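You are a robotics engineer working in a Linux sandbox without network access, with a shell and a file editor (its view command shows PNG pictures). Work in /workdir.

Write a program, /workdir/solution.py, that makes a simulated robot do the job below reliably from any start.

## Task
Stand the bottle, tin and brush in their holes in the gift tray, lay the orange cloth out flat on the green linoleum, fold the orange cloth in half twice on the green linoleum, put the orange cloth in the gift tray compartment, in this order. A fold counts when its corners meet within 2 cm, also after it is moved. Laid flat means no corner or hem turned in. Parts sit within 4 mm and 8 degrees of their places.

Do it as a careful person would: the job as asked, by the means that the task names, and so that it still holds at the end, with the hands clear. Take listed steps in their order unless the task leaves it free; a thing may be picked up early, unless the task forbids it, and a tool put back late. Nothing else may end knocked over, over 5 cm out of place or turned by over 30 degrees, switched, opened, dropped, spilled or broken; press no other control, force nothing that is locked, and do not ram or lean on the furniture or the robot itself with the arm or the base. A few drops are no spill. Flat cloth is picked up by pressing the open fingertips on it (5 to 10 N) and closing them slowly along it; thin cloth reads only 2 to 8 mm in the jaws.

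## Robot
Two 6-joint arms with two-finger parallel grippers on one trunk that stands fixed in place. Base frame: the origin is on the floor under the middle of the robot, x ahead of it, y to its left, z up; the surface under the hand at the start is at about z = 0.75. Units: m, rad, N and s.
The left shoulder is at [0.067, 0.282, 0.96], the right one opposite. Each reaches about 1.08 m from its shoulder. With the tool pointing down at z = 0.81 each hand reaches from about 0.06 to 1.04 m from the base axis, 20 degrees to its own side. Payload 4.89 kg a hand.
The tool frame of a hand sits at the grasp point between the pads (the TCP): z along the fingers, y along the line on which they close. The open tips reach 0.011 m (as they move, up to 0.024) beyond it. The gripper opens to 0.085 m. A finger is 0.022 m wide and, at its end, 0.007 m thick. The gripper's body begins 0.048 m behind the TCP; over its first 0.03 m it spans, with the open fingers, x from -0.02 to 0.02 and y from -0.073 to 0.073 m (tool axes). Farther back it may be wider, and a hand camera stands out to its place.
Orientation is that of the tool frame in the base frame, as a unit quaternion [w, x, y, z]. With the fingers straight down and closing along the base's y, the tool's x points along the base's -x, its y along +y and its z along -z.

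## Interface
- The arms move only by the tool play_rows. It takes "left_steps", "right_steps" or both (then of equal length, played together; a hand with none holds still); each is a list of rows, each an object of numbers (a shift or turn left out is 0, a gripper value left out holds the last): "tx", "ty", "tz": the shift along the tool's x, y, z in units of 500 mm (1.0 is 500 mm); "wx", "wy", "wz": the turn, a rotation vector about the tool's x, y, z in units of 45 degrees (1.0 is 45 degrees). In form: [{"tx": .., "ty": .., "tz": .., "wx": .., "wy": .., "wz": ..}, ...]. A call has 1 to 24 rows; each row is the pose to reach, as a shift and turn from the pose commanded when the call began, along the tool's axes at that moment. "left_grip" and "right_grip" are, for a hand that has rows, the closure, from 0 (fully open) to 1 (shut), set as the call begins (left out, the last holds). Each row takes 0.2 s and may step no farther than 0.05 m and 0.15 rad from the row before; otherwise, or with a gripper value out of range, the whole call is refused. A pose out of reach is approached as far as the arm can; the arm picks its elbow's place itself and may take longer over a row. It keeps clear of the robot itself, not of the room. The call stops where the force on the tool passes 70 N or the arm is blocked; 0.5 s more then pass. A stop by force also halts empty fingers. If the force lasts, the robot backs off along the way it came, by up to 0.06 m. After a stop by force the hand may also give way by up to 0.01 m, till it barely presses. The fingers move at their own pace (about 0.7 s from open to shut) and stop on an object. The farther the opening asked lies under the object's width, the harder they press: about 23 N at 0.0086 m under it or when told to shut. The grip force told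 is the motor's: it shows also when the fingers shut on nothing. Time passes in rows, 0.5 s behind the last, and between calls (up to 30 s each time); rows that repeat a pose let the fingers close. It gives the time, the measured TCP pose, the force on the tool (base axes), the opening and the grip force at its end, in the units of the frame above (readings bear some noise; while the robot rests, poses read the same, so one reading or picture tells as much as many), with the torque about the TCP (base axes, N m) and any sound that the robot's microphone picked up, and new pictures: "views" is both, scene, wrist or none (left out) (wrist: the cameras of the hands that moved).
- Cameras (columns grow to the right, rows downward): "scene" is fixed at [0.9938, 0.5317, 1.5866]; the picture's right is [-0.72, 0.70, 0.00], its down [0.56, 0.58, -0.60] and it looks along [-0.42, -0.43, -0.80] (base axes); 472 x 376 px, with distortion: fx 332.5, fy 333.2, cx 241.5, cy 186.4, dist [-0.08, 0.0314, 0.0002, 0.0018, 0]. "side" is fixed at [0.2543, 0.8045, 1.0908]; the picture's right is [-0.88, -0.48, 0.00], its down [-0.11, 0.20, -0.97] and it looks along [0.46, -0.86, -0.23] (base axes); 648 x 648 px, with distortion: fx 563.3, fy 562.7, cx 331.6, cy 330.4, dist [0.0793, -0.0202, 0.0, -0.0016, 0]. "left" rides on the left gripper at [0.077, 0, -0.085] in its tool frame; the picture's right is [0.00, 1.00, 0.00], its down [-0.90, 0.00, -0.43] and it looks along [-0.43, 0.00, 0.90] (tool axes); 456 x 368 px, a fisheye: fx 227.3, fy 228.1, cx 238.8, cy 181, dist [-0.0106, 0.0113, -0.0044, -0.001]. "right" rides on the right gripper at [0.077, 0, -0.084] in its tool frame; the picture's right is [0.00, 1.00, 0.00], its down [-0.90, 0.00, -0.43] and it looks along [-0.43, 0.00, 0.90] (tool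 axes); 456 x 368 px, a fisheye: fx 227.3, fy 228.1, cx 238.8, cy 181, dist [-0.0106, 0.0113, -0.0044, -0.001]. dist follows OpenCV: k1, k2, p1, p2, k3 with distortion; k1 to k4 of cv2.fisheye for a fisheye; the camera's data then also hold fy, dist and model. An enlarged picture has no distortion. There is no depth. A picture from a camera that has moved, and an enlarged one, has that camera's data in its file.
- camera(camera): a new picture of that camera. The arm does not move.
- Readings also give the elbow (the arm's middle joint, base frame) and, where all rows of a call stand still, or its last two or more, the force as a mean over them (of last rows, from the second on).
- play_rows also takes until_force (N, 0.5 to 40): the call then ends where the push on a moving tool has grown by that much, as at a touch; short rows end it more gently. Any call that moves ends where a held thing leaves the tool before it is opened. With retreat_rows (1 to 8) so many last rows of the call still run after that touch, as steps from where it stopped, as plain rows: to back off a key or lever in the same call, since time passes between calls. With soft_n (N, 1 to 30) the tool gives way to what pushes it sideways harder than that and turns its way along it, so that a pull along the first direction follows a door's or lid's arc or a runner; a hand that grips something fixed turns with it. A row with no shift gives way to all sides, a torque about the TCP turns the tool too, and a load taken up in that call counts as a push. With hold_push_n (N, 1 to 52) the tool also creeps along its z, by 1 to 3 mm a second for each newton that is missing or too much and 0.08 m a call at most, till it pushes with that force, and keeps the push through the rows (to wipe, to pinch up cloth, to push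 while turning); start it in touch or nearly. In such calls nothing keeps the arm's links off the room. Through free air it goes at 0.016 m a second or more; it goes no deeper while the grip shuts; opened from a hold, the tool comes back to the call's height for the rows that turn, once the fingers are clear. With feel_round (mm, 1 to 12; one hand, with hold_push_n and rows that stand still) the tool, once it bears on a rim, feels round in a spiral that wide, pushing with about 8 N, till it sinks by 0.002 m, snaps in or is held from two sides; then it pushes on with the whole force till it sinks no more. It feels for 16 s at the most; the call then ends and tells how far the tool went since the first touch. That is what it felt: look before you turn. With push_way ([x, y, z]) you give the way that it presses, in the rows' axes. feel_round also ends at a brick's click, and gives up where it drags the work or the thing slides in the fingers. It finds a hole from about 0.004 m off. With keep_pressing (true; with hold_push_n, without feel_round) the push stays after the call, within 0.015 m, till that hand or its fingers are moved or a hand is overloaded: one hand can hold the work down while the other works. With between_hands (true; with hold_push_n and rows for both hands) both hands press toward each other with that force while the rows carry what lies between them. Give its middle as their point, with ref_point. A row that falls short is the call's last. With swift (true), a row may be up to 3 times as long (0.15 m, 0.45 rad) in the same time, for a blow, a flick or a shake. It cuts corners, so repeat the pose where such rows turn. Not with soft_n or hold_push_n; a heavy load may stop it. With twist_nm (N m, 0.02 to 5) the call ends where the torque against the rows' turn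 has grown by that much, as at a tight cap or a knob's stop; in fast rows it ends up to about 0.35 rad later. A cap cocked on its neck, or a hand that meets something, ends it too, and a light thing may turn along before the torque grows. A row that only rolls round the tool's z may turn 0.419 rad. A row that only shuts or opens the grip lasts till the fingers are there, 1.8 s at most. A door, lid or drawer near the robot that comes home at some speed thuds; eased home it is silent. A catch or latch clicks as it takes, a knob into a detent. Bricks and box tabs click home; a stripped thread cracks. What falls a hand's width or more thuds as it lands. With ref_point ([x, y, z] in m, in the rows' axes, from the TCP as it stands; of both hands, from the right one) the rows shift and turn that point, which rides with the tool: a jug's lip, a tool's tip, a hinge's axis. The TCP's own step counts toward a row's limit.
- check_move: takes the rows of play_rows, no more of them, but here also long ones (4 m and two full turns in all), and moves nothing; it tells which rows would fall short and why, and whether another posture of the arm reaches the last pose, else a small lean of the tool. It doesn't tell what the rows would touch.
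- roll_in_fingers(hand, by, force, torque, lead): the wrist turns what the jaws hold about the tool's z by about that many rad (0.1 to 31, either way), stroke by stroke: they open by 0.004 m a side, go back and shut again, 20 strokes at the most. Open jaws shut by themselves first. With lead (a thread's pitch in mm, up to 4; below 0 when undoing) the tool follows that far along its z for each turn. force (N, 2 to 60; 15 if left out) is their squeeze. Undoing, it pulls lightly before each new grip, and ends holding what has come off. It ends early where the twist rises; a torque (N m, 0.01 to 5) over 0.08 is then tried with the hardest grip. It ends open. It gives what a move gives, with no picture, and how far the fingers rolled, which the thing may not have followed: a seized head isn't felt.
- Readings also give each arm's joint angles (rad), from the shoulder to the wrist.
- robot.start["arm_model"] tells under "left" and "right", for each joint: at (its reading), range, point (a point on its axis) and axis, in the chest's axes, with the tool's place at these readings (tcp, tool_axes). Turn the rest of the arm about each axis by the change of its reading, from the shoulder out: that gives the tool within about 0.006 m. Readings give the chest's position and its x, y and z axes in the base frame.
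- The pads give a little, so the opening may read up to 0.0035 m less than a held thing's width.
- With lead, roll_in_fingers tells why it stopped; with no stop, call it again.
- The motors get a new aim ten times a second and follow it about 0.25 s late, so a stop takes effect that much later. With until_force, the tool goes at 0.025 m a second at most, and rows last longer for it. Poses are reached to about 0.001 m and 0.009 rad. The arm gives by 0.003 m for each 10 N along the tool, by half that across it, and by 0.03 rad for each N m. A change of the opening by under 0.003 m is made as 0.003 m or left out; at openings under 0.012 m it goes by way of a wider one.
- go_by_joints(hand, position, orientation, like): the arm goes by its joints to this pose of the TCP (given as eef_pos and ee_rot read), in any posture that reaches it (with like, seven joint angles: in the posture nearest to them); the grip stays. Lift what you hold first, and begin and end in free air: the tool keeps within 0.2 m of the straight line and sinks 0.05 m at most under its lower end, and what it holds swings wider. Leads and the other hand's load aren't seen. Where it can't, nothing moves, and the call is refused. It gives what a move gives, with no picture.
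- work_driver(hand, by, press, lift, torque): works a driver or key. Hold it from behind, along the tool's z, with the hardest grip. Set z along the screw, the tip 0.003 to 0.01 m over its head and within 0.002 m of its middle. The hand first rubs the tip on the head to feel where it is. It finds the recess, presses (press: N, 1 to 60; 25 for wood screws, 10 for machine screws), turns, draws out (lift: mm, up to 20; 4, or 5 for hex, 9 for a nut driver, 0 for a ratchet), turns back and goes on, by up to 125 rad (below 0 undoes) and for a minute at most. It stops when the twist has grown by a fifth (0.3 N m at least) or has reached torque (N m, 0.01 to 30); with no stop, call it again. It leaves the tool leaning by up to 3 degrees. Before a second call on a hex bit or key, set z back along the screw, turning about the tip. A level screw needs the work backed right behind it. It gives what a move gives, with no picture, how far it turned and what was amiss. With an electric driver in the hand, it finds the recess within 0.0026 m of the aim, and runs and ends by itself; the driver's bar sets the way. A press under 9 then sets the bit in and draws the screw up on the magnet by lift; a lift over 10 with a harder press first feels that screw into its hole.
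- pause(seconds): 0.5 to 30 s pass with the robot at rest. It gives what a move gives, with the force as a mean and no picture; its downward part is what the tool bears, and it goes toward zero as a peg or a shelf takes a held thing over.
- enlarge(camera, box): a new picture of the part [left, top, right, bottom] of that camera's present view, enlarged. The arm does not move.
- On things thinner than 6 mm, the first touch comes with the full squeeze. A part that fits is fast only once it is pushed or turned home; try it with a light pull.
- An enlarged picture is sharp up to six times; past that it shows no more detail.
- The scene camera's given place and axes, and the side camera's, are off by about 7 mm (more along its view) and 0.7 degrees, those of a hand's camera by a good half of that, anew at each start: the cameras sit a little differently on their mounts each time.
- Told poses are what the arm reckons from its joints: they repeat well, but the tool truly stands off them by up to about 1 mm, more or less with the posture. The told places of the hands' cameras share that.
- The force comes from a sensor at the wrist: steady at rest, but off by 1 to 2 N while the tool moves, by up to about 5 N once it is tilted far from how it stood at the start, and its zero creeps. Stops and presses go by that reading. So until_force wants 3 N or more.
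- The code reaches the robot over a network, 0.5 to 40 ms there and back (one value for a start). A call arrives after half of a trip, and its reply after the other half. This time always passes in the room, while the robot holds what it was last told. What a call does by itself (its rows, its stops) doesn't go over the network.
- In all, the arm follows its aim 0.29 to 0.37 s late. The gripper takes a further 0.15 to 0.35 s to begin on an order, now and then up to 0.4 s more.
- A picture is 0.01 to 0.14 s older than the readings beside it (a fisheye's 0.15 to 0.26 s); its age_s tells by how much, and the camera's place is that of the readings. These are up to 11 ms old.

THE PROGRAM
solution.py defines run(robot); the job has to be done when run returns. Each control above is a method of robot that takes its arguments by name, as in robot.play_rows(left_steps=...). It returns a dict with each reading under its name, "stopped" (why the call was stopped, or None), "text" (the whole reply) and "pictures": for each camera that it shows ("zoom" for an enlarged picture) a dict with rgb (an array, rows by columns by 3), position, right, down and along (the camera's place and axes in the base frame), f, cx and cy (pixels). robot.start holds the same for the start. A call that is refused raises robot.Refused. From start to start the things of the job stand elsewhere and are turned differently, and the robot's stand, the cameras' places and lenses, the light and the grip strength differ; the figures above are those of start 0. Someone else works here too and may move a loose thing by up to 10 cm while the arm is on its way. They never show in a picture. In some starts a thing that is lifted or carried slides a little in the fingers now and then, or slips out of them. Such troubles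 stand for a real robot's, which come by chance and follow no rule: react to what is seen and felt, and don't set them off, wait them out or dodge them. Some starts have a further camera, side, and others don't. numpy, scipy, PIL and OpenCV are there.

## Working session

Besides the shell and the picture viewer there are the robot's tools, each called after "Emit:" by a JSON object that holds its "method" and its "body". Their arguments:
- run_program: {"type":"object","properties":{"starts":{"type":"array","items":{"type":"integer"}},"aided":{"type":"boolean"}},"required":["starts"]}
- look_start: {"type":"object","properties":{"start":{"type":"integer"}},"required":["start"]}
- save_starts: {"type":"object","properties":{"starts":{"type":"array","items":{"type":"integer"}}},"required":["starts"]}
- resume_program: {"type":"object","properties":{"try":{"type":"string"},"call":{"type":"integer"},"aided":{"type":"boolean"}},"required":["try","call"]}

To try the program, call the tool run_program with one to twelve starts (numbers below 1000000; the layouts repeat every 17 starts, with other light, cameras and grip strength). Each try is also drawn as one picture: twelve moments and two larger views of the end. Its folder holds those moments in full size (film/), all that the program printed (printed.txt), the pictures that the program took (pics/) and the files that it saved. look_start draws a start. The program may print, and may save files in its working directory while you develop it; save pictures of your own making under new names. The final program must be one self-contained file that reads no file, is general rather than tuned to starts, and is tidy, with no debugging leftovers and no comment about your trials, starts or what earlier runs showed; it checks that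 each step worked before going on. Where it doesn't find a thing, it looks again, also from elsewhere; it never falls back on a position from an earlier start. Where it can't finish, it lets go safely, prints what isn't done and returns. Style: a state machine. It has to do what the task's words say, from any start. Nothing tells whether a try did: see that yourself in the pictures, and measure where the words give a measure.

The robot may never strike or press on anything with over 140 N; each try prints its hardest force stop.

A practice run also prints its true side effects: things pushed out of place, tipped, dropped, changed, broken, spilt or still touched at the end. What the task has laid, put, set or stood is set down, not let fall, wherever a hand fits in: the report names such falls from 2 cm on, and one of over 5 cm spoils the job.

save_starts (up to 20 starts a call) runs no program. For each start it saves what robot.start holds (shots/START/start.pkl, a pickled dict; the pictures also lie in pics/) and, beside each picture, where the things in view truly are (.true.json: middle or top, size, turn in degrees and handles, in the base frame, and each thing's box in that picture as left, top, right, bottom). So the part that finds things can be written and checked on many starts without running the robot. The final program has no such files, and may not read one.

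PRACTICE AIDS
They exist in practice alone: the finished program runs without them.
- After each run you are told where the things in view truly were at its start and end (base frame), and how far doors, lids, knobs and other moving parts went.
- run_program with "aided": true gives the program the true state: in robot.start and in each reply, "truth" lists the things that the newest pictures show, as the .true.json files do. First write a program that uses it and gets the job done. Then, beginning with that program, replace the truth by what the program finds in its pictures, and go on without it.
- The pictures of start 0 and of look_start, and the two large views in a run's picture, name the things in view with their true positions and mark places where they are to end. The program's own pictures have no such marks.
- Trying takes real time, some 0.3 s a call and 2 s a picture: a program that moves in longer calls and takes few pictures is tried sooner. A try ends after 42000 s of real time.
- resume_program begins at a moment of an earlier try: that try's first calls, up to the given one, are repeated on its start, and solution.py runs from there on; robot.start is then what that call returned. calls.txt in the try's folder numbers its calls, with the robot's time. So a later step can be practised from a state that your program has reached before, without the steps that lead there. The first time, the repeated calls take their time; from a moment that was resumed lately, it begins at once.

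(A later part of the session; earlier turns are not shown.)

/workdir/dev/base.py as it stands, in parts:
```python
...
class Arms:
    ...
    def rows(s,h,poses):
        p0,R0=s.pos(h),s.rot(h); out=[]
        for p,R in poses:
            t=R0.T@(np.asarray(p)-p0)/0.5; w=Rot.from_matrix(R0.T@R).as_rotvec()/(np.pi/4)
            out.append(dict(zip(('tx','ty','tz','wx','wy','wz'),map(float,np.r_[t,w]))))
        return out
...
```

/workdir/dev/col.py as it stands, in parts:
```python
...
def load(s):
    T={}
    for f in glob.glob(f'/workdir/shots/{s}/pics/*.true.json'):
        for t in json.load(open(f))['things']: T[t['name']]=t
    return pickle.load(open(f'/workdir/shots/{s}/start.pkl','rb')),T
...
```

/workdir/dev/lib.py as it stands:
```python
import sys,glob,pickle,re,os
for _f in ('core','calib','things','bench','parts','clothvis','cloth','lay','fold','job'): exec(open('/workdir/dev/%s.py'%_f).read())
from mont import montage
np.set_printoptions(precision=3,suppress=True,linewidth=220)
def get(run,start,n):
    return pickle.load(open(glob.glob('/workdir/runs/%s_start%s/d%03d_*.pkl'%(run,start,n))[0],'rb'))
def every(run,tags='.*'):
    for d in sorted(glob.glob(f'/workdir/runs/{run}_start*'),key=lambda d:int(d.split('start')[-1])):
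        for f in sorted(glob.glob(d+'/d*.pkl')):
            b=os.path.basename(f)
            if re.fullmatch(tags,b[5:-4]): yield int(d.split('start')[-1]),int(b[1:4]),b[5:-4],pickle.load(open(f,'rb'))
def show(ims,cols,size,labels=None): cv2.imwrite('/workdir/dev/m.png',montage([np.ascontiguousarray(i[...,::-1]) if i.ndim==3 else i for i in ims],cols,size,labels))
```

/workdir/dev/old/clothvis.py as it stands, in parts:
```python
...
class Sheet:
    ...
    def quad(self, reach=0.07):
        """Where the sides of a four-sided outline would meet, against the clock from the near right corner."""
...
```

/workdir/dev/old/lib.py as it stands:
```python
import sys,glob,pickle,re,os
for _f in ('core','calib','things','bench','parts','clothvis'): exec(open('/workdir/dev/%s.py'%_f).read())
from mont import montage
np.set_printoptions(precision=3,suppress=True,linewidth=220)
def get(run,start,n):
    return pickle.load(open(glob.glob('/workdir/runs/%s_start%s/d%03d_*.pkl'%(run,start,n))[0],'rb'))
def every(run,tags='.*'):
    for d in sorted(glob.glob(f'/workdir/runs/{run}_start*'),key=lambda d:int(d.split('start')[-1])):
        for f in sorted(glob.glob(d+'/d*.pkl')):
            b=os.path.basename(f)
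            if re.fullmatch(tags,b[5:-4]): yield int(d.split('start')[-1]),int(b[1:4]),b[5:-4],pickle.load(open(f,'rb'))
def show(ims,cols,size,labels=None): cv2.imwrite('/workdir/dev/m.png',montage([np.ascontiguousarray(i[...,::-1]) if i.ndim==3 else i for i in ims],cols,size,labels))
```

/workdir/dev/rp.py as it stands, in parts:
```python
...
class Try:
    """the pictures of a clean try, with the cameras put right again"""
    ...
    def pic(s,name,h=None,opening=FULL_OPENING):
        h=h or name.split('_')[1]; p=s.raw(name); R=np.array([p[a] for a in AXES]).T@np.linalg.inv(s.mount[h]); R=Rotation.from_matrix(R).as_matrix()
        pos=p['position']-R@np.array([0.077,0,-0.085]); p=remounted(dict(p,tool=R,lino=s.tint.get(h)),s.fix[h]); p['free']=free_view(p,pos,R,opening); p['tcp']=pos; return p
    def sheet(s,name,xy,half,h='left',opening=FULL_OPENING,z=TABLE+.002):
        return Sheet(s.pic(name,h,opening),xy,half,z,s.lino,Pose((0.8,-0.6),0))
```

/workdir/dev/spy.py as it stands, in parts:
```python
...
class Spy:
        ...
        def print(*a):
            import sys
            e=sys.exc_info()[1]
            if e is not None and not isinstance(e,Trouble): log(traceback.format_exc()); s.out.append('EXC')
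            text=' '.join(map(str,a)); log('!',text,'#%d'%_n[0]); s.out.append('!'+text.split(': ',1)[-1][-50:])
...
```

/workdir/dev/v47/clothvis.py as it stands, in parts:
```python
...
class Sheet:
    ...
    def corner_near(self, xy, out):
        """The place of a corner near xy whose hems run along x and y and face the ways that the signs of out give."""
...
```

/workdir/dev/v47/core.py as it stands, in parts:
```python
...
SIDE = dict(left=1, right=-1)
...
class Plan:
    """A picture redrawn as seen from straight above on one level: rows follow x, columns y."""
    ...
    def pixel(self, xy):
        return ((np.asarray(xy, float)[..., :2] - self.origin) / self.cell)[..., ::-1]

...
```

```bash
cd /workdir/dev; export PYTHONPATH=$PYTHONPATH:/workdir/dev:/workdir; grep -n "^CLOTH\|CLOTH =" *.py | head -3; cat > t60.py <<'EOF'
from rp import *
T=Try('047',138); print(T.lino,T.fix)
c=T.lino+(-0.05,0.038)
for n in ('389_zoom','398_zoom','406_zoom','414_zoom','429_zoom'):
    sh=T.sheet(n,c+(0,.04*(n=='398_zoom')),0.2); print(n,sh.quad.round(4).tolist(),sh.sides)
    if n=='414_zoom':
        S=sh; edge=T.lino[0]-.209
        brink=sh.line[np.abs(sh.line[:,0]-edge-0.014)<0.008,1]; print('brink',np.median(brink[brink>c[1]]),np.median(brink[brink<c[1]]))
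far=dict(left=S.quad[2],right=S.quad[1]); ims=[]
for h,n in (('left','422_left'),('right','423_right')):
    out=np.array([1,SIDE[h]]); sh=T.sheet(n,far[h]-0.02*out,0.06,h,0.003); p=T.pic(n,h,0.003)
    print(h,'drift',sh.corner_near(far[h],out)-far[h],'tips',p['tcp']+p['tool'][:,2]*.0245)
    im=sh.plan.rgb.copy()
    for q,hid in zip(sh.line,sh.hidden): im[tuple(np.clip(sh.plan.pixel(q)[::-1].round().astype(int),0,120))]=(255,0,0) if hid else (0,0,255)
    ims.append(im)
for n,cc,hf in (('414_zoom',c,.19),('429_zoom',(.77,.11),.16),('437_zoom',(.75,.11),.16),('458_zoom',(.77,.105),.09)):
    ims.append(Plan(T.pic(n,'left'),cc,hf,.752,hf/300).rgb)
show(ims,3,520)
EOF
python3 t60.py
```

```text
cloth.py:5:CLOTH_PLACE = (-0.033, 0.038)
things.py:6:CLOTH = 0.28
[0.79 0.07] {'left': array([ 0.   ,  0.003, -0.002,  0.004,  0.009,  0.006]), 'right': array([-0.004,  0.002, -0.002, -0.003, -0.001, -0.002])}
389_zoom [[0.6312, -0.0359], [0.9005, -0.0234], [0.8976, 0.2452], [0.6282, 0.2337]] [0.27  0.269 0.27  0.27 ]
398_zoom [[0.6553, 0.0292], [0.9221, 0.0172], [0.9206, 0.2872], [0.6586, 0.3]] [0.267 0.27  0.262 0.271]
406_zoom [[0.5748, -0.0232], [0.8392, -0.0237], [0.8334, 0.2482], [0.5639, 0.249]] [0.264 0.272 0.269 0.272]
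414_zoom [[0.5756, -0.0278], [0.8323, -0.0266], [0.8252, 0.2457], [0.5695, 0.244]] [0.257 0.272 0.256 0.272]
brink 0.24718947085081094 -0.026802521572687366
429_zoom [[0.7001, -0.0294], [0.838, -0.0272], [0.8336, 0.2491], [0.6967, 0.2459]] [0.138 0.276 0.137 0.275]
left drift [-0.007  0.002] tips [0.754 0.223 0.843]
right drift [-0.001  0.002] tips [ 0.762 -0.004  0.849]
```

View /workdir/dev/m.png

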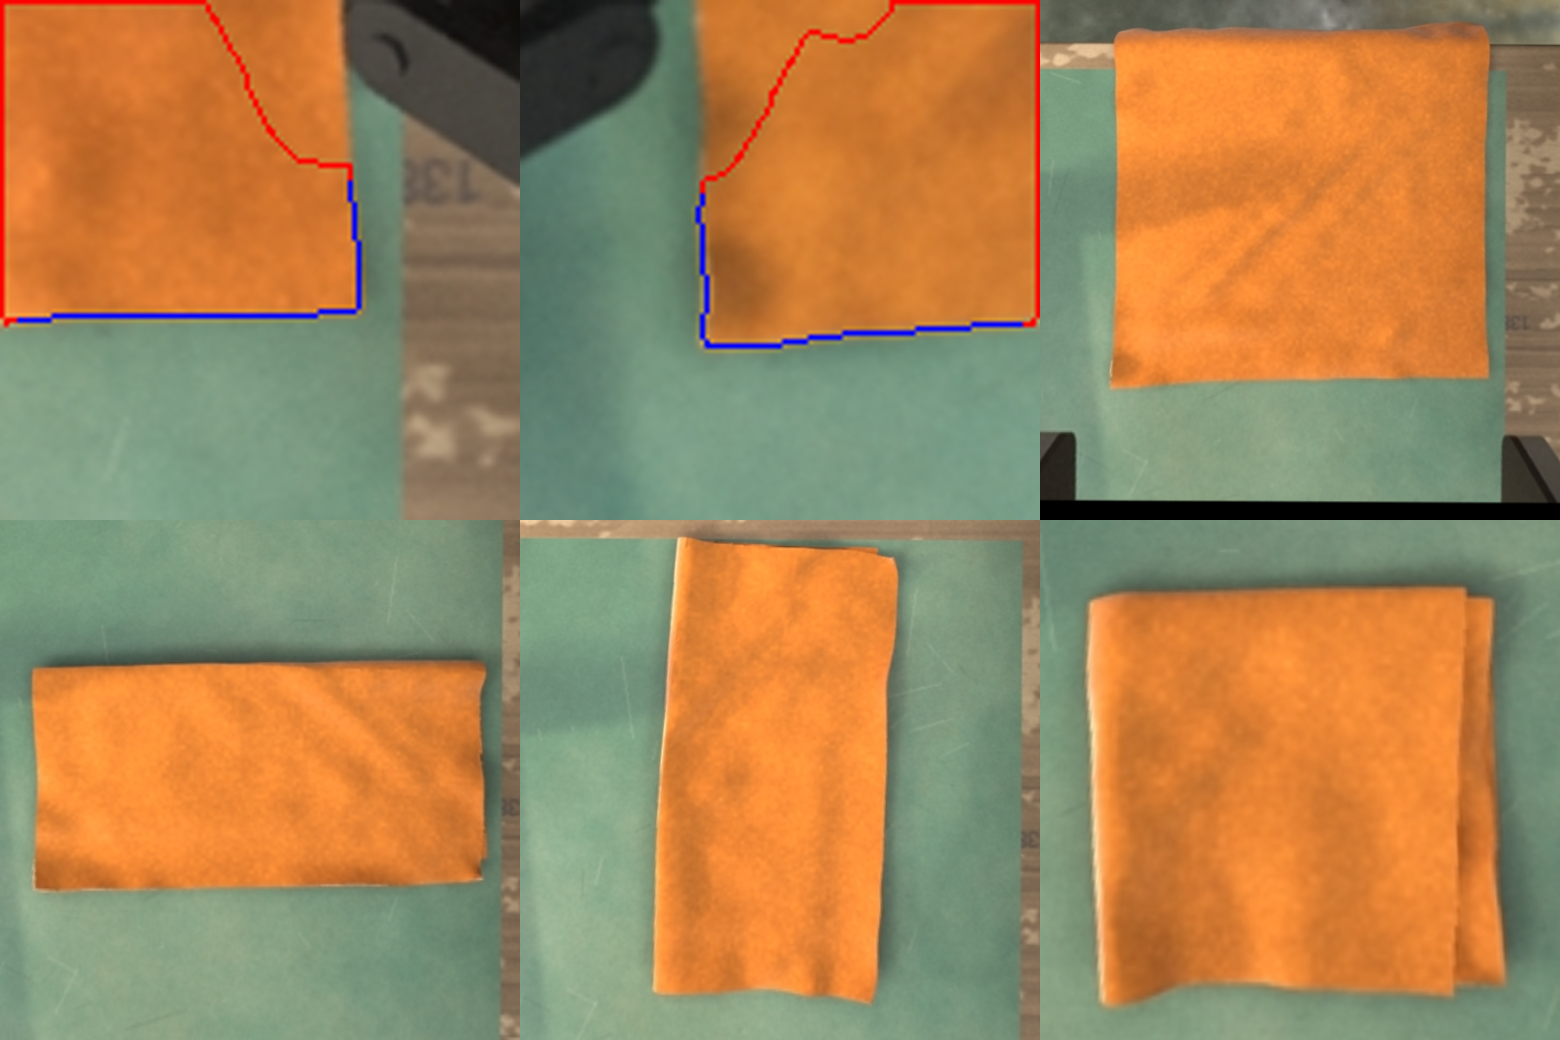

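```bash
cd /workdir/runs; for r in $(ls | cut -d_ -f1 | sort -u); do n=$(ls -d ${r}_* | wc -l); a=$(cat ${r}_*/log.txt 2>/dev/null | grep -c "^D .*true ("); s=$(grep -h "^SLACK\|^CREEP" $(ls -d ${r}_* | head -1)/solution.py | cut -c1-14 | tr '\n' ' '); echo "$r n=$n D=$a $s"; done | tail -32
```

```text
019 n=1 D=0 
020 n=1 D=0 
021 n=1 D=0 
022 n=1 D=0 
023 n=1 D=0 
024 n=1 D=0 
025 n=12 D=0 
026 n=12 D=0 
027 n=6 D=0 
028 n=12 D=33 SLACK = 0.007  
029 n=1 D=0 SLACK = 0.007  
030 n=1 D=0 SLACK = 0.007  
031 n=1 D=0 SLACK = 0.007  
032 n=6 D=0 SLACK = 0.007  
033 n=1 D=0 SLACK = 0.007  
034 n=8 D=21 SLACK = 0.007  
035 n=6 D=18 SLACK = 0.007  CREEP = 0.003  
036 n=7 D=0 SLACK = 0.007  CREEP = 0.003  
037 n=1 D=0 SLACK = 0.007  CREEP = 0.003  
038 n=12 D=0 SLACK = 0.007  CREEP = 0.003  
039 n=1 D=0 SLACK = 0.007  CREEP = 0.003  
040 n=1 D=0 SLACK = 0.007  CREEP = 0.003  
041 n=1 D=0 SLACK = 0.007  CREEP = 0.003  
042 n=1 D=0 SLACK = 0.007  CREEP = 0.003  
043 n=1 D=0 SLACK = 0.007  CREEP = 0.003  
044 n=1 D=0 SLACK = 0.007  CREEP = 0.003  
045 n=1 D=0 SLACK = 0.007  CREEP = 0.003  
046 n=1 D=0 SLACK = 0.007  CREEP = 0.003  
047 n=12 D=0 SLACK = 0.007  CREEP = 0.003  
048 n=1 D=0 
049 n=1 D=0 
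050 n=1 D=0 
```

```bash
cd /workdir/dev; export PYTHONPATH=$PYTHONPATH:/workdir/dev:/workdir; nproc; cat > t61.py <<'EOF'
from rp import *
from multiprocessing import Pool
def one(d):
    run,st=os.path.basename(d).split('_start'); out=[]
    try: T=Try(run,st)
    except Exception as e: return [(run,st,'ERR',repr(e))]
    F=[f for f in T.files if 'side' not in f]; edge=T.lino[0]-.209; c=T.lino+(-0.05,0.038)
    for i in range(20,len(F)-2):
        if F[i].endswith('left') and F[i+1].endswith('right') and F[i-1].endswith('zoom') and F[i+2].endswith('zoom'):
            try:
                S=T.sheet(F[i-1],c,0.2); R=T.sheet(F[i+2],c,0.2); far=dict(left=S.quad[2],right=S.quad[1]); rec=dict(run=run,st=st,pic=F[i],wide=S.sides[1]>0.2,edge=edge,S=S.quad,R=R.quad,views=[])
                for j in range(i-1,i-9,-1):
                    if not F[j].endswith('zoom'): break
                    try: V=T.sheet(F[j],c+(0.02,0.02),0.23)
                    except Exception: break
                    rec['views'].append((V.quad,V.area))
                for h,n in (('left',F[i]),('right',F[i+1])):
                    o=np.array([1,SIDE[h]]); p=T.pic(n,h,0.003)
                    try: dr=T.sheet(n,far[h]-0.02*o,0.06,h,0.003).corner_near(far[h],o)-far[h]
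                    except NotSeen: dr=np.zeros(2)
                    rec[h]=dict(far=far[h],drift=dr,tips=p['tcp']+p['tool'][:,2]*.0245)
                out.append(rec)
            except Exception as e: out.append((run,st,'ERR',F[i],repr(e)))
    return out
ds=[d for r in sys.argv[2:] for d in sorted(glob.glob(f'/workdir/runs/{r}_start*'))]
with Pool(4) as p: res=sum(p.map(one,ds),[])
pickle.dump(res,open(sys.argv[1],'wb')); print(len(res),[r for r in res if isinstance(r,tuple)])
EOF
time python3 t61.py folds.pkl 035 036 038 047
```

```text
2
78 []
real	1m35.386s
user	2m53.714s
sys	0m9.682s
```

```bash
cd /workdir/dev; export PYTHONPATH=$PYTHONPATH:/workdir/dev:/workdir; cat > t62.py <<'EOF'
import pickle,numpy as np
np.set_printoptions(precision=1,suppress=True,linewidth=200)
R=pickle.load(open('folds.pkl','rb')); N=np.linalg.norm; rows=[]
for wide in (True,False):
  print('wide' if wide else 'narrow')
  for r in R:
    if r['wide']!=wide: continue
    line=f"{r['run']} {r['st']:>3} "
    for h,near,far in (('right',0,1),('left',3,2)):
        L=None;allL=[]
        for q,a in r['views']:
            if q[near,0]>r['edge']+.004:
                L=N(q[near]-q[far]); break
        low=r[h]['far'][0]+r[h]['drift'][0]; crease=r['R'][near,0]; outl=r['R'][far,0]
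        line+=f"| L{(L or 0)*1e3:4.0f} S{N(r['S'][near]-r['S'][far])*1e3:4.0f} fe{(r[h]['far'][0]-r['edge'])*1e3:4.0f} d{r[h]['drift'][0]*1e3:3.0f} lower{(low-crease)*1e3:4.0f} out{(outl-crease)*1e3:4.0f} ov{(outl-low)*1e3:3.0f} "
        rows.append((wide,L or 0,N(r['S'][near]-r['S'][far]),r[h]['far'][0]-r['edge'],r[h]['drift'][0],low-crease,outl-crease,outl-low,h=='left'))
    print(line)
pickle.dump(np.array(rows),open('foldrows.pkl','wb'))
EOF
python3 t62.py
```

```text
wide
035  60 | L 274 S 273 fe 257 d  2 lower 135 out 136 ov  1 | L 274 S 270 fe 255 d  0 lower 135 out 138 ov  3 
035  63 | L 271 S 268 fe 255 d -1 lower 134 out 138 ov  4 | L 270 S 272 fe 254 d  1 lower 135 out 135 ov  0 
035  65 | L 271 S 259 fe 259 d -1 lower 135 out 137 ov  1 | L 270 S 263 fe 254 d  1 lower 129 out 131 ov  2 
035  66 | L 272 S 272 fe 257 d  0 lower 137 out 136 ov -1 | L 271 S 270 fe 254 d  0 lower 134 out 138 ov  3 
035  71 | L 274 S 273 fe 258 d -2 lower 138 out 138 ov  0 | L 274 S 272 fe 257 d -4 lower 136 out 137 ov  1 
035  74 | L 274 S 273 fe 258 d  1 lower 138 out 138 ov -0 | L 274 S 271 fe 256 d -0 lower 135 out 139 ov  4 
036 102 | L 274 S 274 fe 259 d -3 lower 137 out 138 ov  1 | L 273 S 271 fe 256 d -2 lower 134 out 134 ov  0 
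036 103 | L 273 S 274 fe 260 d  2 lower 134 out 136 ov  2 | L 272 S 270 fe 256 d  0 lower 136 out 138 ov  2 
036 107 | L 275 S 273 fe 258 d -2 lower 137 out 137 ov -0 | L 273 S 271 fe 257 d -2 lower 131 out 133 ov  3 
036 109 | L 272 S 270 fe 255 d  2 lower 131 out 136 ov  6 | L 271 S 268 fe 252 d  0 lower 130 out 135 ov  5 
036 109 | L 269 S 268 fe 251 d -2 lower 125 out 133 ov  8 | L 269 S 267 fe 250 d  0 lower 131 out 133 ov  3 
036 109 | L 270 S 268 fe 252 d -1 lower 132 out 134 ov  2 | L 270 S 270 fe 250 d  3 lower 132 out 134 ov  2 
036 110 | L 272 S 272 fe 256 d -0 lower 136 out 134 ov -2 | L 273 S 273 fe 256 d -0 lower 131 out 135 ov  4 
036 112 | L 276 S 273 fe 257 d -1 lower 134 out 137 ov  3 | L 274 S 272 fe 257 d -4 lower 136 out 138 ov  2 
036 113 | L 270 S 269 fe 255 d  4 lower 139 out 136 ov -3 | L 270 S 268 fe 256 d -1 lower 129 out 132 ov  2 
038 119 | L 273 S 273 fe 256 d -0 lower 131 out 139 ov  8 | L 274 S 273 fe 256 d -1 lower 136 out 138 ov  3 
038 120 | L 275 S 273 fe 256 d -7 lower 130 out 138 ov  9 | L 272 S 272 fe 255 d -3 lower 127 out 134 ov  7 
038 121 | L 272 S 271 fe 254 d -2 lower 126 out 135 ov  8 | L 271 S 272 fe 252 d -2 lower 134 out 137 ov  2 
038 122 | L 275 S 273 fe 258 d -2 lower 137 out 137 ov -0 | L 274 S 273 fe 256 d -3 lower 134 out 136 ov  2 
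038 123 | L 276 S 267 fe 257 d -3 lower 138 out 139 ov  1 | L 274 S 272 fe 256 d -1 lower 134 out 136 ov  3 
038 124 | L 275 S 273 fe 260 d  2 lower 139 out 136 ov -3 | L 274 S 272 fe 259 d  1 lower 139 out 138 ov -1 
038 125 | L 275 S 273 fe 258 d  1 lower 137 out 137 ov  0 | L 274 S 272 fe 256 d  1 lower 132 out 138 ov  6 
038 126 | L 273 S 270 fe 256 d  2 lower 134 out 137 ov  3 | L 273 S 270 fe 255 d -1 lower 130 out 136 ov  6 
038 127 | L 275 S 273 fe 255 d -1 lower 136 out 137 ov  1 | L 274 S 267 fe 255 d  0 lower 134 out 135 ov  1 
038 128 | L 274 S 271 fe 256 d  1 lower 133 out 137 ov  4 | L 274 S 269 fe 253 d  1 lower 137 out 138 ov  1 
038 129 | L 275 S 274 fe 258 d -0 lower 134 out 137 ov  3 | L 275 S 273 fe 257 d -1 lower 136 out 138 ov  2 
038 130 | L 271 S 271 fe 254 d  0 lower 135 out 136 ov  1 | L 270 S 270 fe 250 d  3 lower 133 out 135 ov  2 
047 131 | L 273 S 266 fe 254 d  2 lower 134 out 139 ov  5 | L 273 S 268 fe 252 d  0 lower 134 out 137 ov  4 
047 132 | L 275 S 270 fe 254 d  1 lower 130 out 137 ov  7 | L 274 S 273 fe 253 d -2 lower 138 out 137 ov -1 
047 133 | L 276 S 273 fe 256 d -1 lower 137 out 138 ov  1 | L 274 S 272 fe 254 d  1 lower 134 out 134 ov  0 
047 134 | L 273 S 271 fe 254 d  1 lower 133 out 137 ov  4 | L 272 S 267 fe 252 d  0 lower 135 out 136 ov  1 
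047 135 | L 275 S 272 fe 260 d -2 lower 137 out 138 ov  1 | L 276 S 275 fe 259 d  1 lower 133 out 136 ov  3 
047 136 | L 271 S 271 fe 255 d  2 lower 132 out 136 ov  3 | L 273 S 272 fe 255 d -1 lower 136 out 137 ov  1 
047 137 | L 278 S 277 fe 261 d -0 lower 141 out 138 ov -3 | L 277 S 276 fe 261 d -3 lower 137 out 137 ov  0 
047 138 | L 267 S 257 fe 251 d -1 lower 131 out 138 ov  7 | L 262 S 256 fe 244 d -7 lower 122 out 137 ov 15 
047 139 | L 274 S 272 fe 259 d -2 lower 139 out 137 ov -1 | L 273 S 271 fe 258 d -3 lower 132 out 135 ov  4 
047 140 | L 275 S 274 fe 259 d -5 lower 135 out 137 ov  2 | L 271 S 269 fe 254 d  0 lower 133 out 138 ov  5 
047 141 | L 270 S 270 fe 257 d  0 lower 138 out 136 ov -2 | L 272 S 271 fe 257 d -1 lower 134 out 137 ov  3 
047 142 | L 272 S 270 fe 255 d  0 lower 136 out 137 ov  1 | L 272 S 272 fe 253 d  2 lower 132 out 133 ov  1 
narrow
035  60 | L 275 S 274 fe 256 d  1 lower 134 out 139 ov  5 | L 272 S 274 fe 255 d -0 lower 134 out 138 ov  4 
035  63 | L 273 S 274 fe 256 d -6 lower 129 out 136 ov  7 | L 274 S 275 fe 257 d -4 lower 127 out 131 ov  4 
035  65 | L 269 S 269 fe 252 d  0 lower 132 out 136 ov  5 | L 269 S 270 fe 256 d -3 lower 126 out 137 ov 11 
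035  66 | L 274 S 275 fe 258 d -3 lower 134 out 138 ov  4 | L 274 S 274 fe 260 d -4 lower 133 out 137 ov  4 
035  71 | L 276 S 277 fe 259 d -9 lower 136 out 138 ov  2 | L 277 S 277 fe 261 d-13 lower 133 out 137 ov  4 
035  74 | L 277 S 278 fe 260 d -7 lower 132 out 140 ov  8 | L 277 S 278 fe 260 d -7 lower 135 out 138 ov  3 
036 102 | L 278 S 278 fe 262 d -6 lower 136 out 139 ov  3 | L 278 S 278 fe 262 d -6 lower 136 out 140 ov  4 
036 103 | L 277 S 276 fe 259 d -2 lower 134 out 137 ov  3 | L 274 S 273 fe 259 d -2 lower 133 out 135 ov  2 
036 107 | L 276 S 277 fe 259 d -4 lower 135 out 138 ov  3 | L 276 S 276 fe 260 d -4 lower 132 out 138 ov  6 
036 109 | L 274 S 275 fe 255 d -2 lower 132 out 139 ov  7 | L 273 S 274 fe 256 d -2 lower 132 out 136 ov  4 
036 109 | L 273 S 276 fe 255 d -7 lower 132 out 140 ov  9 | L 275 S 274 fe 259 d -8 lower 132 out 137 ov  5 
036 109 | L 276 S 277 fe 258 d -3 lower 132 out 140 ov  8 | L 276 S 277 fe 259 d -5 lower 137 out 141 ov  4 
036 110 | L 274 S 274 fe 256 d -1 lower 136 out 140 ov  4 | L 274 S 275 fe 258 d -5 lower 136 out 140 ov  5 
036 112 | L 276 S 277 fe 259 d -3 lower 135 out 140 ov  5 | L 275 S 276 fe 258 d -1 lower 135 out 138 ov  3 
036 113 | L 273 S 274 fe 259 d  0 lower 136 out 136 ov  0 | L 274 S 275 fe 261 d -1 lower 129 out 135 ov  6 
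038 119 | L 276 S 276 fe 257 d -2 lower 130 out 138 ov  9 | L 275 S 276 fe 259 d -2 lower 132 out 138 ov  6 
038 120 | L 278 S 279 fe 262 d -2 lower 130 out 134 ov  4 | L 277 S 277 fe 261 d -3 lower 134 out 137 ov  3 
038 121 | L 275 S 276 fe 256 d -4 lower 130 out 139 ov 10 | L 276 S 278 fe 260 d -3 lower 137 out 140 ov  3 
038 122 | L 277 S 278 fe 261 d -8 lower 134 out 140 ov  6 | L 278 S 279 fe 262 d -6 lower 134 out 138 ov  4 
038 123 | L 278 S 276 fe 257 d -3 lower 134 out 138 ov  4 | L 277 S 276 fe 259 d -2 lower 132 out 138 ov  5 
038 124 | L 278 S 278 fe 262 d -4 lower 133 out 137 ov  4 | L 275 S 276 fe 262 d -2 lower 138 out 137 ov -1 
038 125 | L 277 S 277 fe 259 d -5 lower 134 out 140 ov  6 | L 277 S 277 fe 260 d -5 lower 134 out 138 ov  4 
038 126 | L 275 S 274 fe 256 d  0 lower 134 out 138 ov  4 | L 273 S 275 fe 257 d -2 lower 132 out 138 ov  6 
038 127 | L 274 S 276 fe 257 d -7 lower 138 out 137 ov -1 | L 274 S 274 fe 256 d-10 lower 132 out 139 ov  7 
038 128 | L 276 S 276 fe 258 d -2 lower 130 out 138 ov  9 | L 275 S 276 fe 258 d -2 lower 134 out 137 ov  2 
038 129 | L 276 S 276 fe 257 d -2 lower 133 out 138 ov  5 | L 276 S 277 fe 260 d -5 lower 131 out 136 ov  5 
038 130 | L 274 S 273 fe 255 d -1 lower 133 out 138 ov  5 | L 274 S 272 fe 255 d -1 lower 131 out 139 ov  7 
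047 131 | L 278 S 279 fe 261 d -3 lower 130 out 138 ov  8 | L 276 S 276 fe 259 d -1 lower 135 out 136 ov  1 
047 132 | L 276 S 277 fe 256 d -1 lower 132 out 137 ov  5 | L 274 S 275 fe 255 d -3 lower 131 out 133 ov  2 
047 133 | L 276 S 277 fe 257 d -4 lower 134 out 139 ov  5 | L 274 S 274 fe 255 d -3 lower 132 out 138 ov  6 
047 134 | L 275 S 275 fe 257 d -1 lower 134 out 138 ov  4 | L 275 S 275 fe 258 d -1 lower 134 out 137 ov  3 
047 135 | L 278 S 278 fe 261 d -6 lower 135 out 137 ov  2 | L 278 S 278 fe 263 d -6 lower 134 out 137 ov  3 
047 136 | L 275 S 275 fe 258 d -5 lower 134 out 138 ov  4 | L 276 S 276 fe 259 d -6 lower 136 out 137 ov  0 
047 137 | L 278 S 279 fe 263 d -6 lower 137 out 139 ov  2 | L 278 S 278 fe 264 d -6 lower 137 out 139 ov  3 
047 138 | L 277 S 277 fe 259 d -3 lower 131 out 136 ov  5 | L 275 S 276 fe 260 d -5 lower 135 out 140 ov  5 
047 139 | L 275 S 276 fe 261 d -1 lower 135 out 139 ov  4 | L 276 S 278 fe 262 d -3 lower 131 out 137 ov  6 
047 140 | L 276 S 276 fe 257 d -5 lower 133 out 140 ov  7 | L 276 S 276 fe 259 d -5 lower 127 out 135 ov  7 
047 141 | L 276 S 277 fe 262 d -7 lower 132 out 138 ov  6 | L 275 S 276 fe 261 d -7 lower 133 out 136 ov  3 
047 142 | L 275 S 276 fe 255 d -3 lower 134 out 140 ov  6 | L 275 S 276 fe 258 d -4 lower 132 out 137 ov  5 
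```

```bash
cd /workdir/dev; python3 - <<'EOF'
import pickle,numpy as np
A=pickle.load(open('foldrows.pkl','rb'))
for wide in (1,0):
    a=A[A[:,0]==wide]*1e3
    for lo,hi in ((260,268),(268,270.5),(270.5,272.5),(272.5,274.5),(274.5,276.5),(276.5,280)):
        b=a[(a[:,1]>=lo)&(a[:,1]<hi)]
        if len(b): print(wide,lo,hi,len(b),'lower %.1f+-%.1f out %.1f+-%.1f ov %.1f+-%.1f drift %.1f'%(b[:,5].mean(),b[:,5].std(),b[:,6].mean(),b[:,6].std(),b[:,7].mean(),b[:,7].std(),b[:,4].mean()))
    X=np.c_[np.ones(len(a)),a[:,1]-274,a[:,4],a[:,8]/1e3]
    for k,n in((5,'lower'),(6,'out'),(7,'ov')): print(n,np.linalg.lstsq(X,a[:,k],rcond=None)[0].round(2))
EOF
grep -h "^V " ../runs/035_start*/log.txt | awk '{print}' | grep -E "a0\.(4|2)[0-9]" | head -60
```

```text
1 260 268 2 lower 126.2+-4.6 out 137.4+-0.5 ov 11.2+-4.1 drift -4.2
1 268 270.5 10 lower 132.5+-4.0 out 133.9+-1.6 ov 1.5+-2.7 drift 0.8
1 270.5 272.5 18 lower 133.2+-2.9 out 136.1+-1.5 ov 2.8+-2.5 drift -0.3
1 272.5 274.5 31 lower 134.5+-2.4 out 136.8+-1.4 ov 2.3+-2.1 drift -0.5
1 274.5 276.5 15 lower 135.4+-2.7 out 137.3+-0.7 ov 1.9+-2.8 drift -1.3
1 276.5 280 2 lower 139.0+-2.4 out 137.7+-0.7 ov -1.3+-1.7 drift -1.5
lower [135.59   0.82   0.34  -0.85]
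out [137.01   0.28  -0.14  -0.69]
ov [ 1.42 -0.53 -0.48  0.15]
0 268 270.5 2 lower 128.9+-2.6 out 136.9+-0.5 ov 7.9+-3.1 drift -1.5
0 270.5 272.5 1 lower 133.9+-0.0 out 137.7+-0.0 ov 3.7+-0.0 drift -0.0
0 272.5 274.5 19 lower 132.6+-2.5 out 137.2+-2.3 ov 4.5+-2.5 drift -3.4
0 274.5 276.5 35 lower 133.4+-2.2 out 138.0+-1.4 ov 4.7+-2.3 drift -3.4
0 276.5 280 21 lower 133.9+-2.0 out 138.0+-1.5 ov 4.1+-1.8 drift -5.2
lower [1.3262e+02 4.3000e-01 1.0000e-02 1.1000e-01]
out [ 1.3779e+02  7.0000e-02 -1.0000e-01 -9.7000e-01]
ov [ 5.17 -0.36 -0.11 -1.08]
V #47 lo0.27 top49 z(1,1,1,1) pair(132,132) all(199,199) a0.265 s(98,187,103,217) c(5,32,11,13) b30 hid
V #48 lo0.27 top49 z(1,1,1,1) pair(132,132) all(199,199) a0.266 s(96,191,105,219) c(3,31,15,13) b28 
V #49 lo0.27 top48 z(1,1,1,1) pair(131,131) all(183,183) a0.264 s(96,186,101,211) c(3,26,15,13) b31 
V #63 lo0.52 top12 z(12,3,1,9) pair(4,3) all(276,276) a0.490 s(137,277,138,278) c(4,2,1,2) b3 
V #64 lo0.50 top12 z(12,3,1,10) pair(4,4) all(272,271) a0.481 s(275,136,273,137) c(2,3,3,1) b3 
V #65 lo0.51 top11 z(11,3,1,8) pair(4,4) all(275,275) a0.484 s(276,136,275,137) c(2,4,2,1) b3 
V #66 lo0.51 top10 z(8,3,1,5) pair(4,4) all(278,278) a0.483 s(274,136,274,137) c(3,3,2,1) b4 
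V #70 lo0.25 top17 z(4,2,1,6) pair(4,4) all(7,6) a0.249 s(139,138,137,139) c(1,2,2,2) b3 
V #71 lo0.27 top17 z(4,2,1,6) pair(4,4) all(6,6) a0.250 s(140,139,140,138) c(1,3,1,1) b3 
V #77 lo0.27 top21 z(8,8,6,10) pair(6,5) all(10,9) a0.241 s(140,134,139,135) c(6,2,1,3) b4 
V #52 lo0.50 top14 z(3,10,1,2) pair(10,4) all(276,276) a0.482 s(138,274,136,274) c(4,0,1,2) b4 
V #53 lo0.50 top14 z(3,10,1,2) pair(10,4) all(273,273) a0.482 s(273,138,274,135) c(2,3,1,1) b7 
V #54 lo0.51 top14 z(3,10,1,0) pair(10,4) all(277,277) a0.482 s(275,138,275,134) c(3,3,1,1) b6 
V #58 lo0.25 top26 z(7,6,1,8) pair(6,4) all(9,6) a0.242 s(136,139,131,141) c(1,1,2,3) b3 
V #59 lo0.25 top28 z(6,6,1,8) pair(6,3) all(8,4) a0.246 s(134,140,140,139) c(2,3,1,0) b4 
V #65 lo0.25 top32 z(12,11,6,14) pair(6,3) all(8,3) a0.234 s(136,135,137,129) c(3,2,1,2) b5 
V #65 lo0.50 top14 z(9,11,6,1) pair(9,5) all(274,274) a0.469 s(138,273,132,270) c(2,2,2,2) b3 
V #66 lo0.50 top13 z(9,11,6,1) pair(10,6) all(268,268) a0.463 s(269,136,269,133) c(3,3,1,1) b4 
V #67 lo0.51 top12 z(5,11,6,-9) pair(16,7) all(275,275) a0.466 s(271,135,271,132) c(2,2,1,4) b3 
V #68 lo0.49 top11 z(0,11,6,-14) pair(16,9) all(276,276) a0.466 s(269,135,270,133) c(2,2,1,6) b5 
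V #72 lo0.26 top21 z(7,9,6,21) pair(14,3) all(17,11) a0.247 s(136,139,137,139) c(2,1,4,1) b4 
V #73 lo0.27 top20 z(7,9,6,20) pair(14,4) all(15,10) a0.251 s(140,140,139,140) c(6,1,3,1) b4 
V #79 lo0.27 top24 z(11,15,11,24) pair(14,6) all(17,13) a0.248 s(136,141,135,144) c(3,2,4,4) b3 
V #44 lo0.27 top44 z(1,1,1,1) pair(135,135) all(205,205) a0.266 s(97,204,119,226) c(2,34,19,14) b33 
V #45 lo0.28 top37 z(1,1,1,1) pair(131,131) all(196,196) a0.262 s(106,191,112,222) c(4,42,17,15) b37 
V #59 lo0.52 top13 z(13,3,1,10) pair(4,3) all(274,274) a0.490 s(136,276,138,277) c(3,2,2,3) b3 
V #60 lo0.50 top13 z(13,3,1,10) pair(4,3) all(272,272) a0.482 s(274,136,274,137) c(2,2,2,2) b4 
V #61 lo0.50 top11 z(11,3,1,8) pair(4,3) all(275,275) a0.482 s(275,137,275,137) c(2,3,2,0) b4 
V #65 lo0.25 top17 z(4,3,1,6) pair(4,4) all(6,4) a0.248 s(139,138,137,139) c(1,1,2,2) b2 
V #66 lo0.27 top17 z(4,2,1,6) pair(4,4) all(6,4) a0.250 s(140,139,139,138) c(1,2,1,0) b4 
V #72 lo0.27 top20 z(8,8,6,11) pair(7,6) all(8,6) a0.237 s(135,133,137,134) c(1,1,3,2) b6 
V #41 lo0.22 top62 z(1,1,1,1) pair(132,132) all(205,205) a0.252 s(95,191,114,212) c(7,31,19,13) b30 
V #42 lo0.27 top44 z(1,1,1,1) pair(132,132) all(180,180) a0.275 s(99,194,119,213) c(8,26,17,14) b26 
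V #55 lo0.50 top11 z(11,2,1,10) pair(3,3) all(275,275) a0.494 s(138,278,136,278) c(2,3,0,2) b3 
V #56 lo0.50 top11 z(11,2,1,10) pair(3,3) all(273,273) a0.488 s(276,137,277,137) c(3,1,4,2) b4 
V #57 lo0.51 top10 z(10,2,1,9) pair(3,3) all(275,275) a0.489 s(277,138,277,137) c(3,2,4,1) b4 
V #61 lo0.25 top19 z(3,3,1,5) pair(4,4) all(5,4) a0.249 s(137,139,137,141) c(2,0,4,3) b3 
V #62 lo0.27 top18 z(3,3,1,5) pair(3,3) all(4,3) a0.253 s(140,141,140,140) c(2,3,2,1) b2 
V #68 lo0.26 top21 z(11,6,6,13) pair(4,4) all(8,4) a0.244 s(136,139,136,139) c(3,2,3,4) b3 
V #43 lo0.22 top65 z(1,1,1,15) pair(141,141) all(212,212) a0.209 s(219,68,236,71) c(22,7,13,1) b40 
V #44 lo0.23 top53 z(1,1,1,9) pair(141,141) all(194,194) a0.223 s(176,85,225,97) c(25,14,10,4) b40 
V #57 lo0.51 top10 z(9,3,1,1) pair(10,6) all(277,277) a0.497 s(137,279,139,279) c(3,2,0,2) b3 
V #58 lo0.50 top9 z(9,3,1,1) pair(10,5) all(274,274) a0.491 s(277,137,276,138) c(1,3,2,1) b3 
V #59 lo0.51 top8 z(5,3,1,-7) pair(14,6) all(276,276) a0.492 s(278,137,277,138) c(1,3,2,0) b3 
V #63 lo0.26 top17 z(4,2,1,10) pair(8,5) all(11,6) a0.251 s(140,138,138,140) c(1,2,1,2) b2 
V #64 lo0.26 top17 z(4,2,1,9) pair(7,4) all(9,4) a0.255 s(141,140,141,139) c(0,2,1,1) b3 
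V #70 lo0.26 top20 z(9,7,6,16) pair(9,5) all(10,5) a0.238 s(135,135,134,137) c(2,1,1,2) b6 
```

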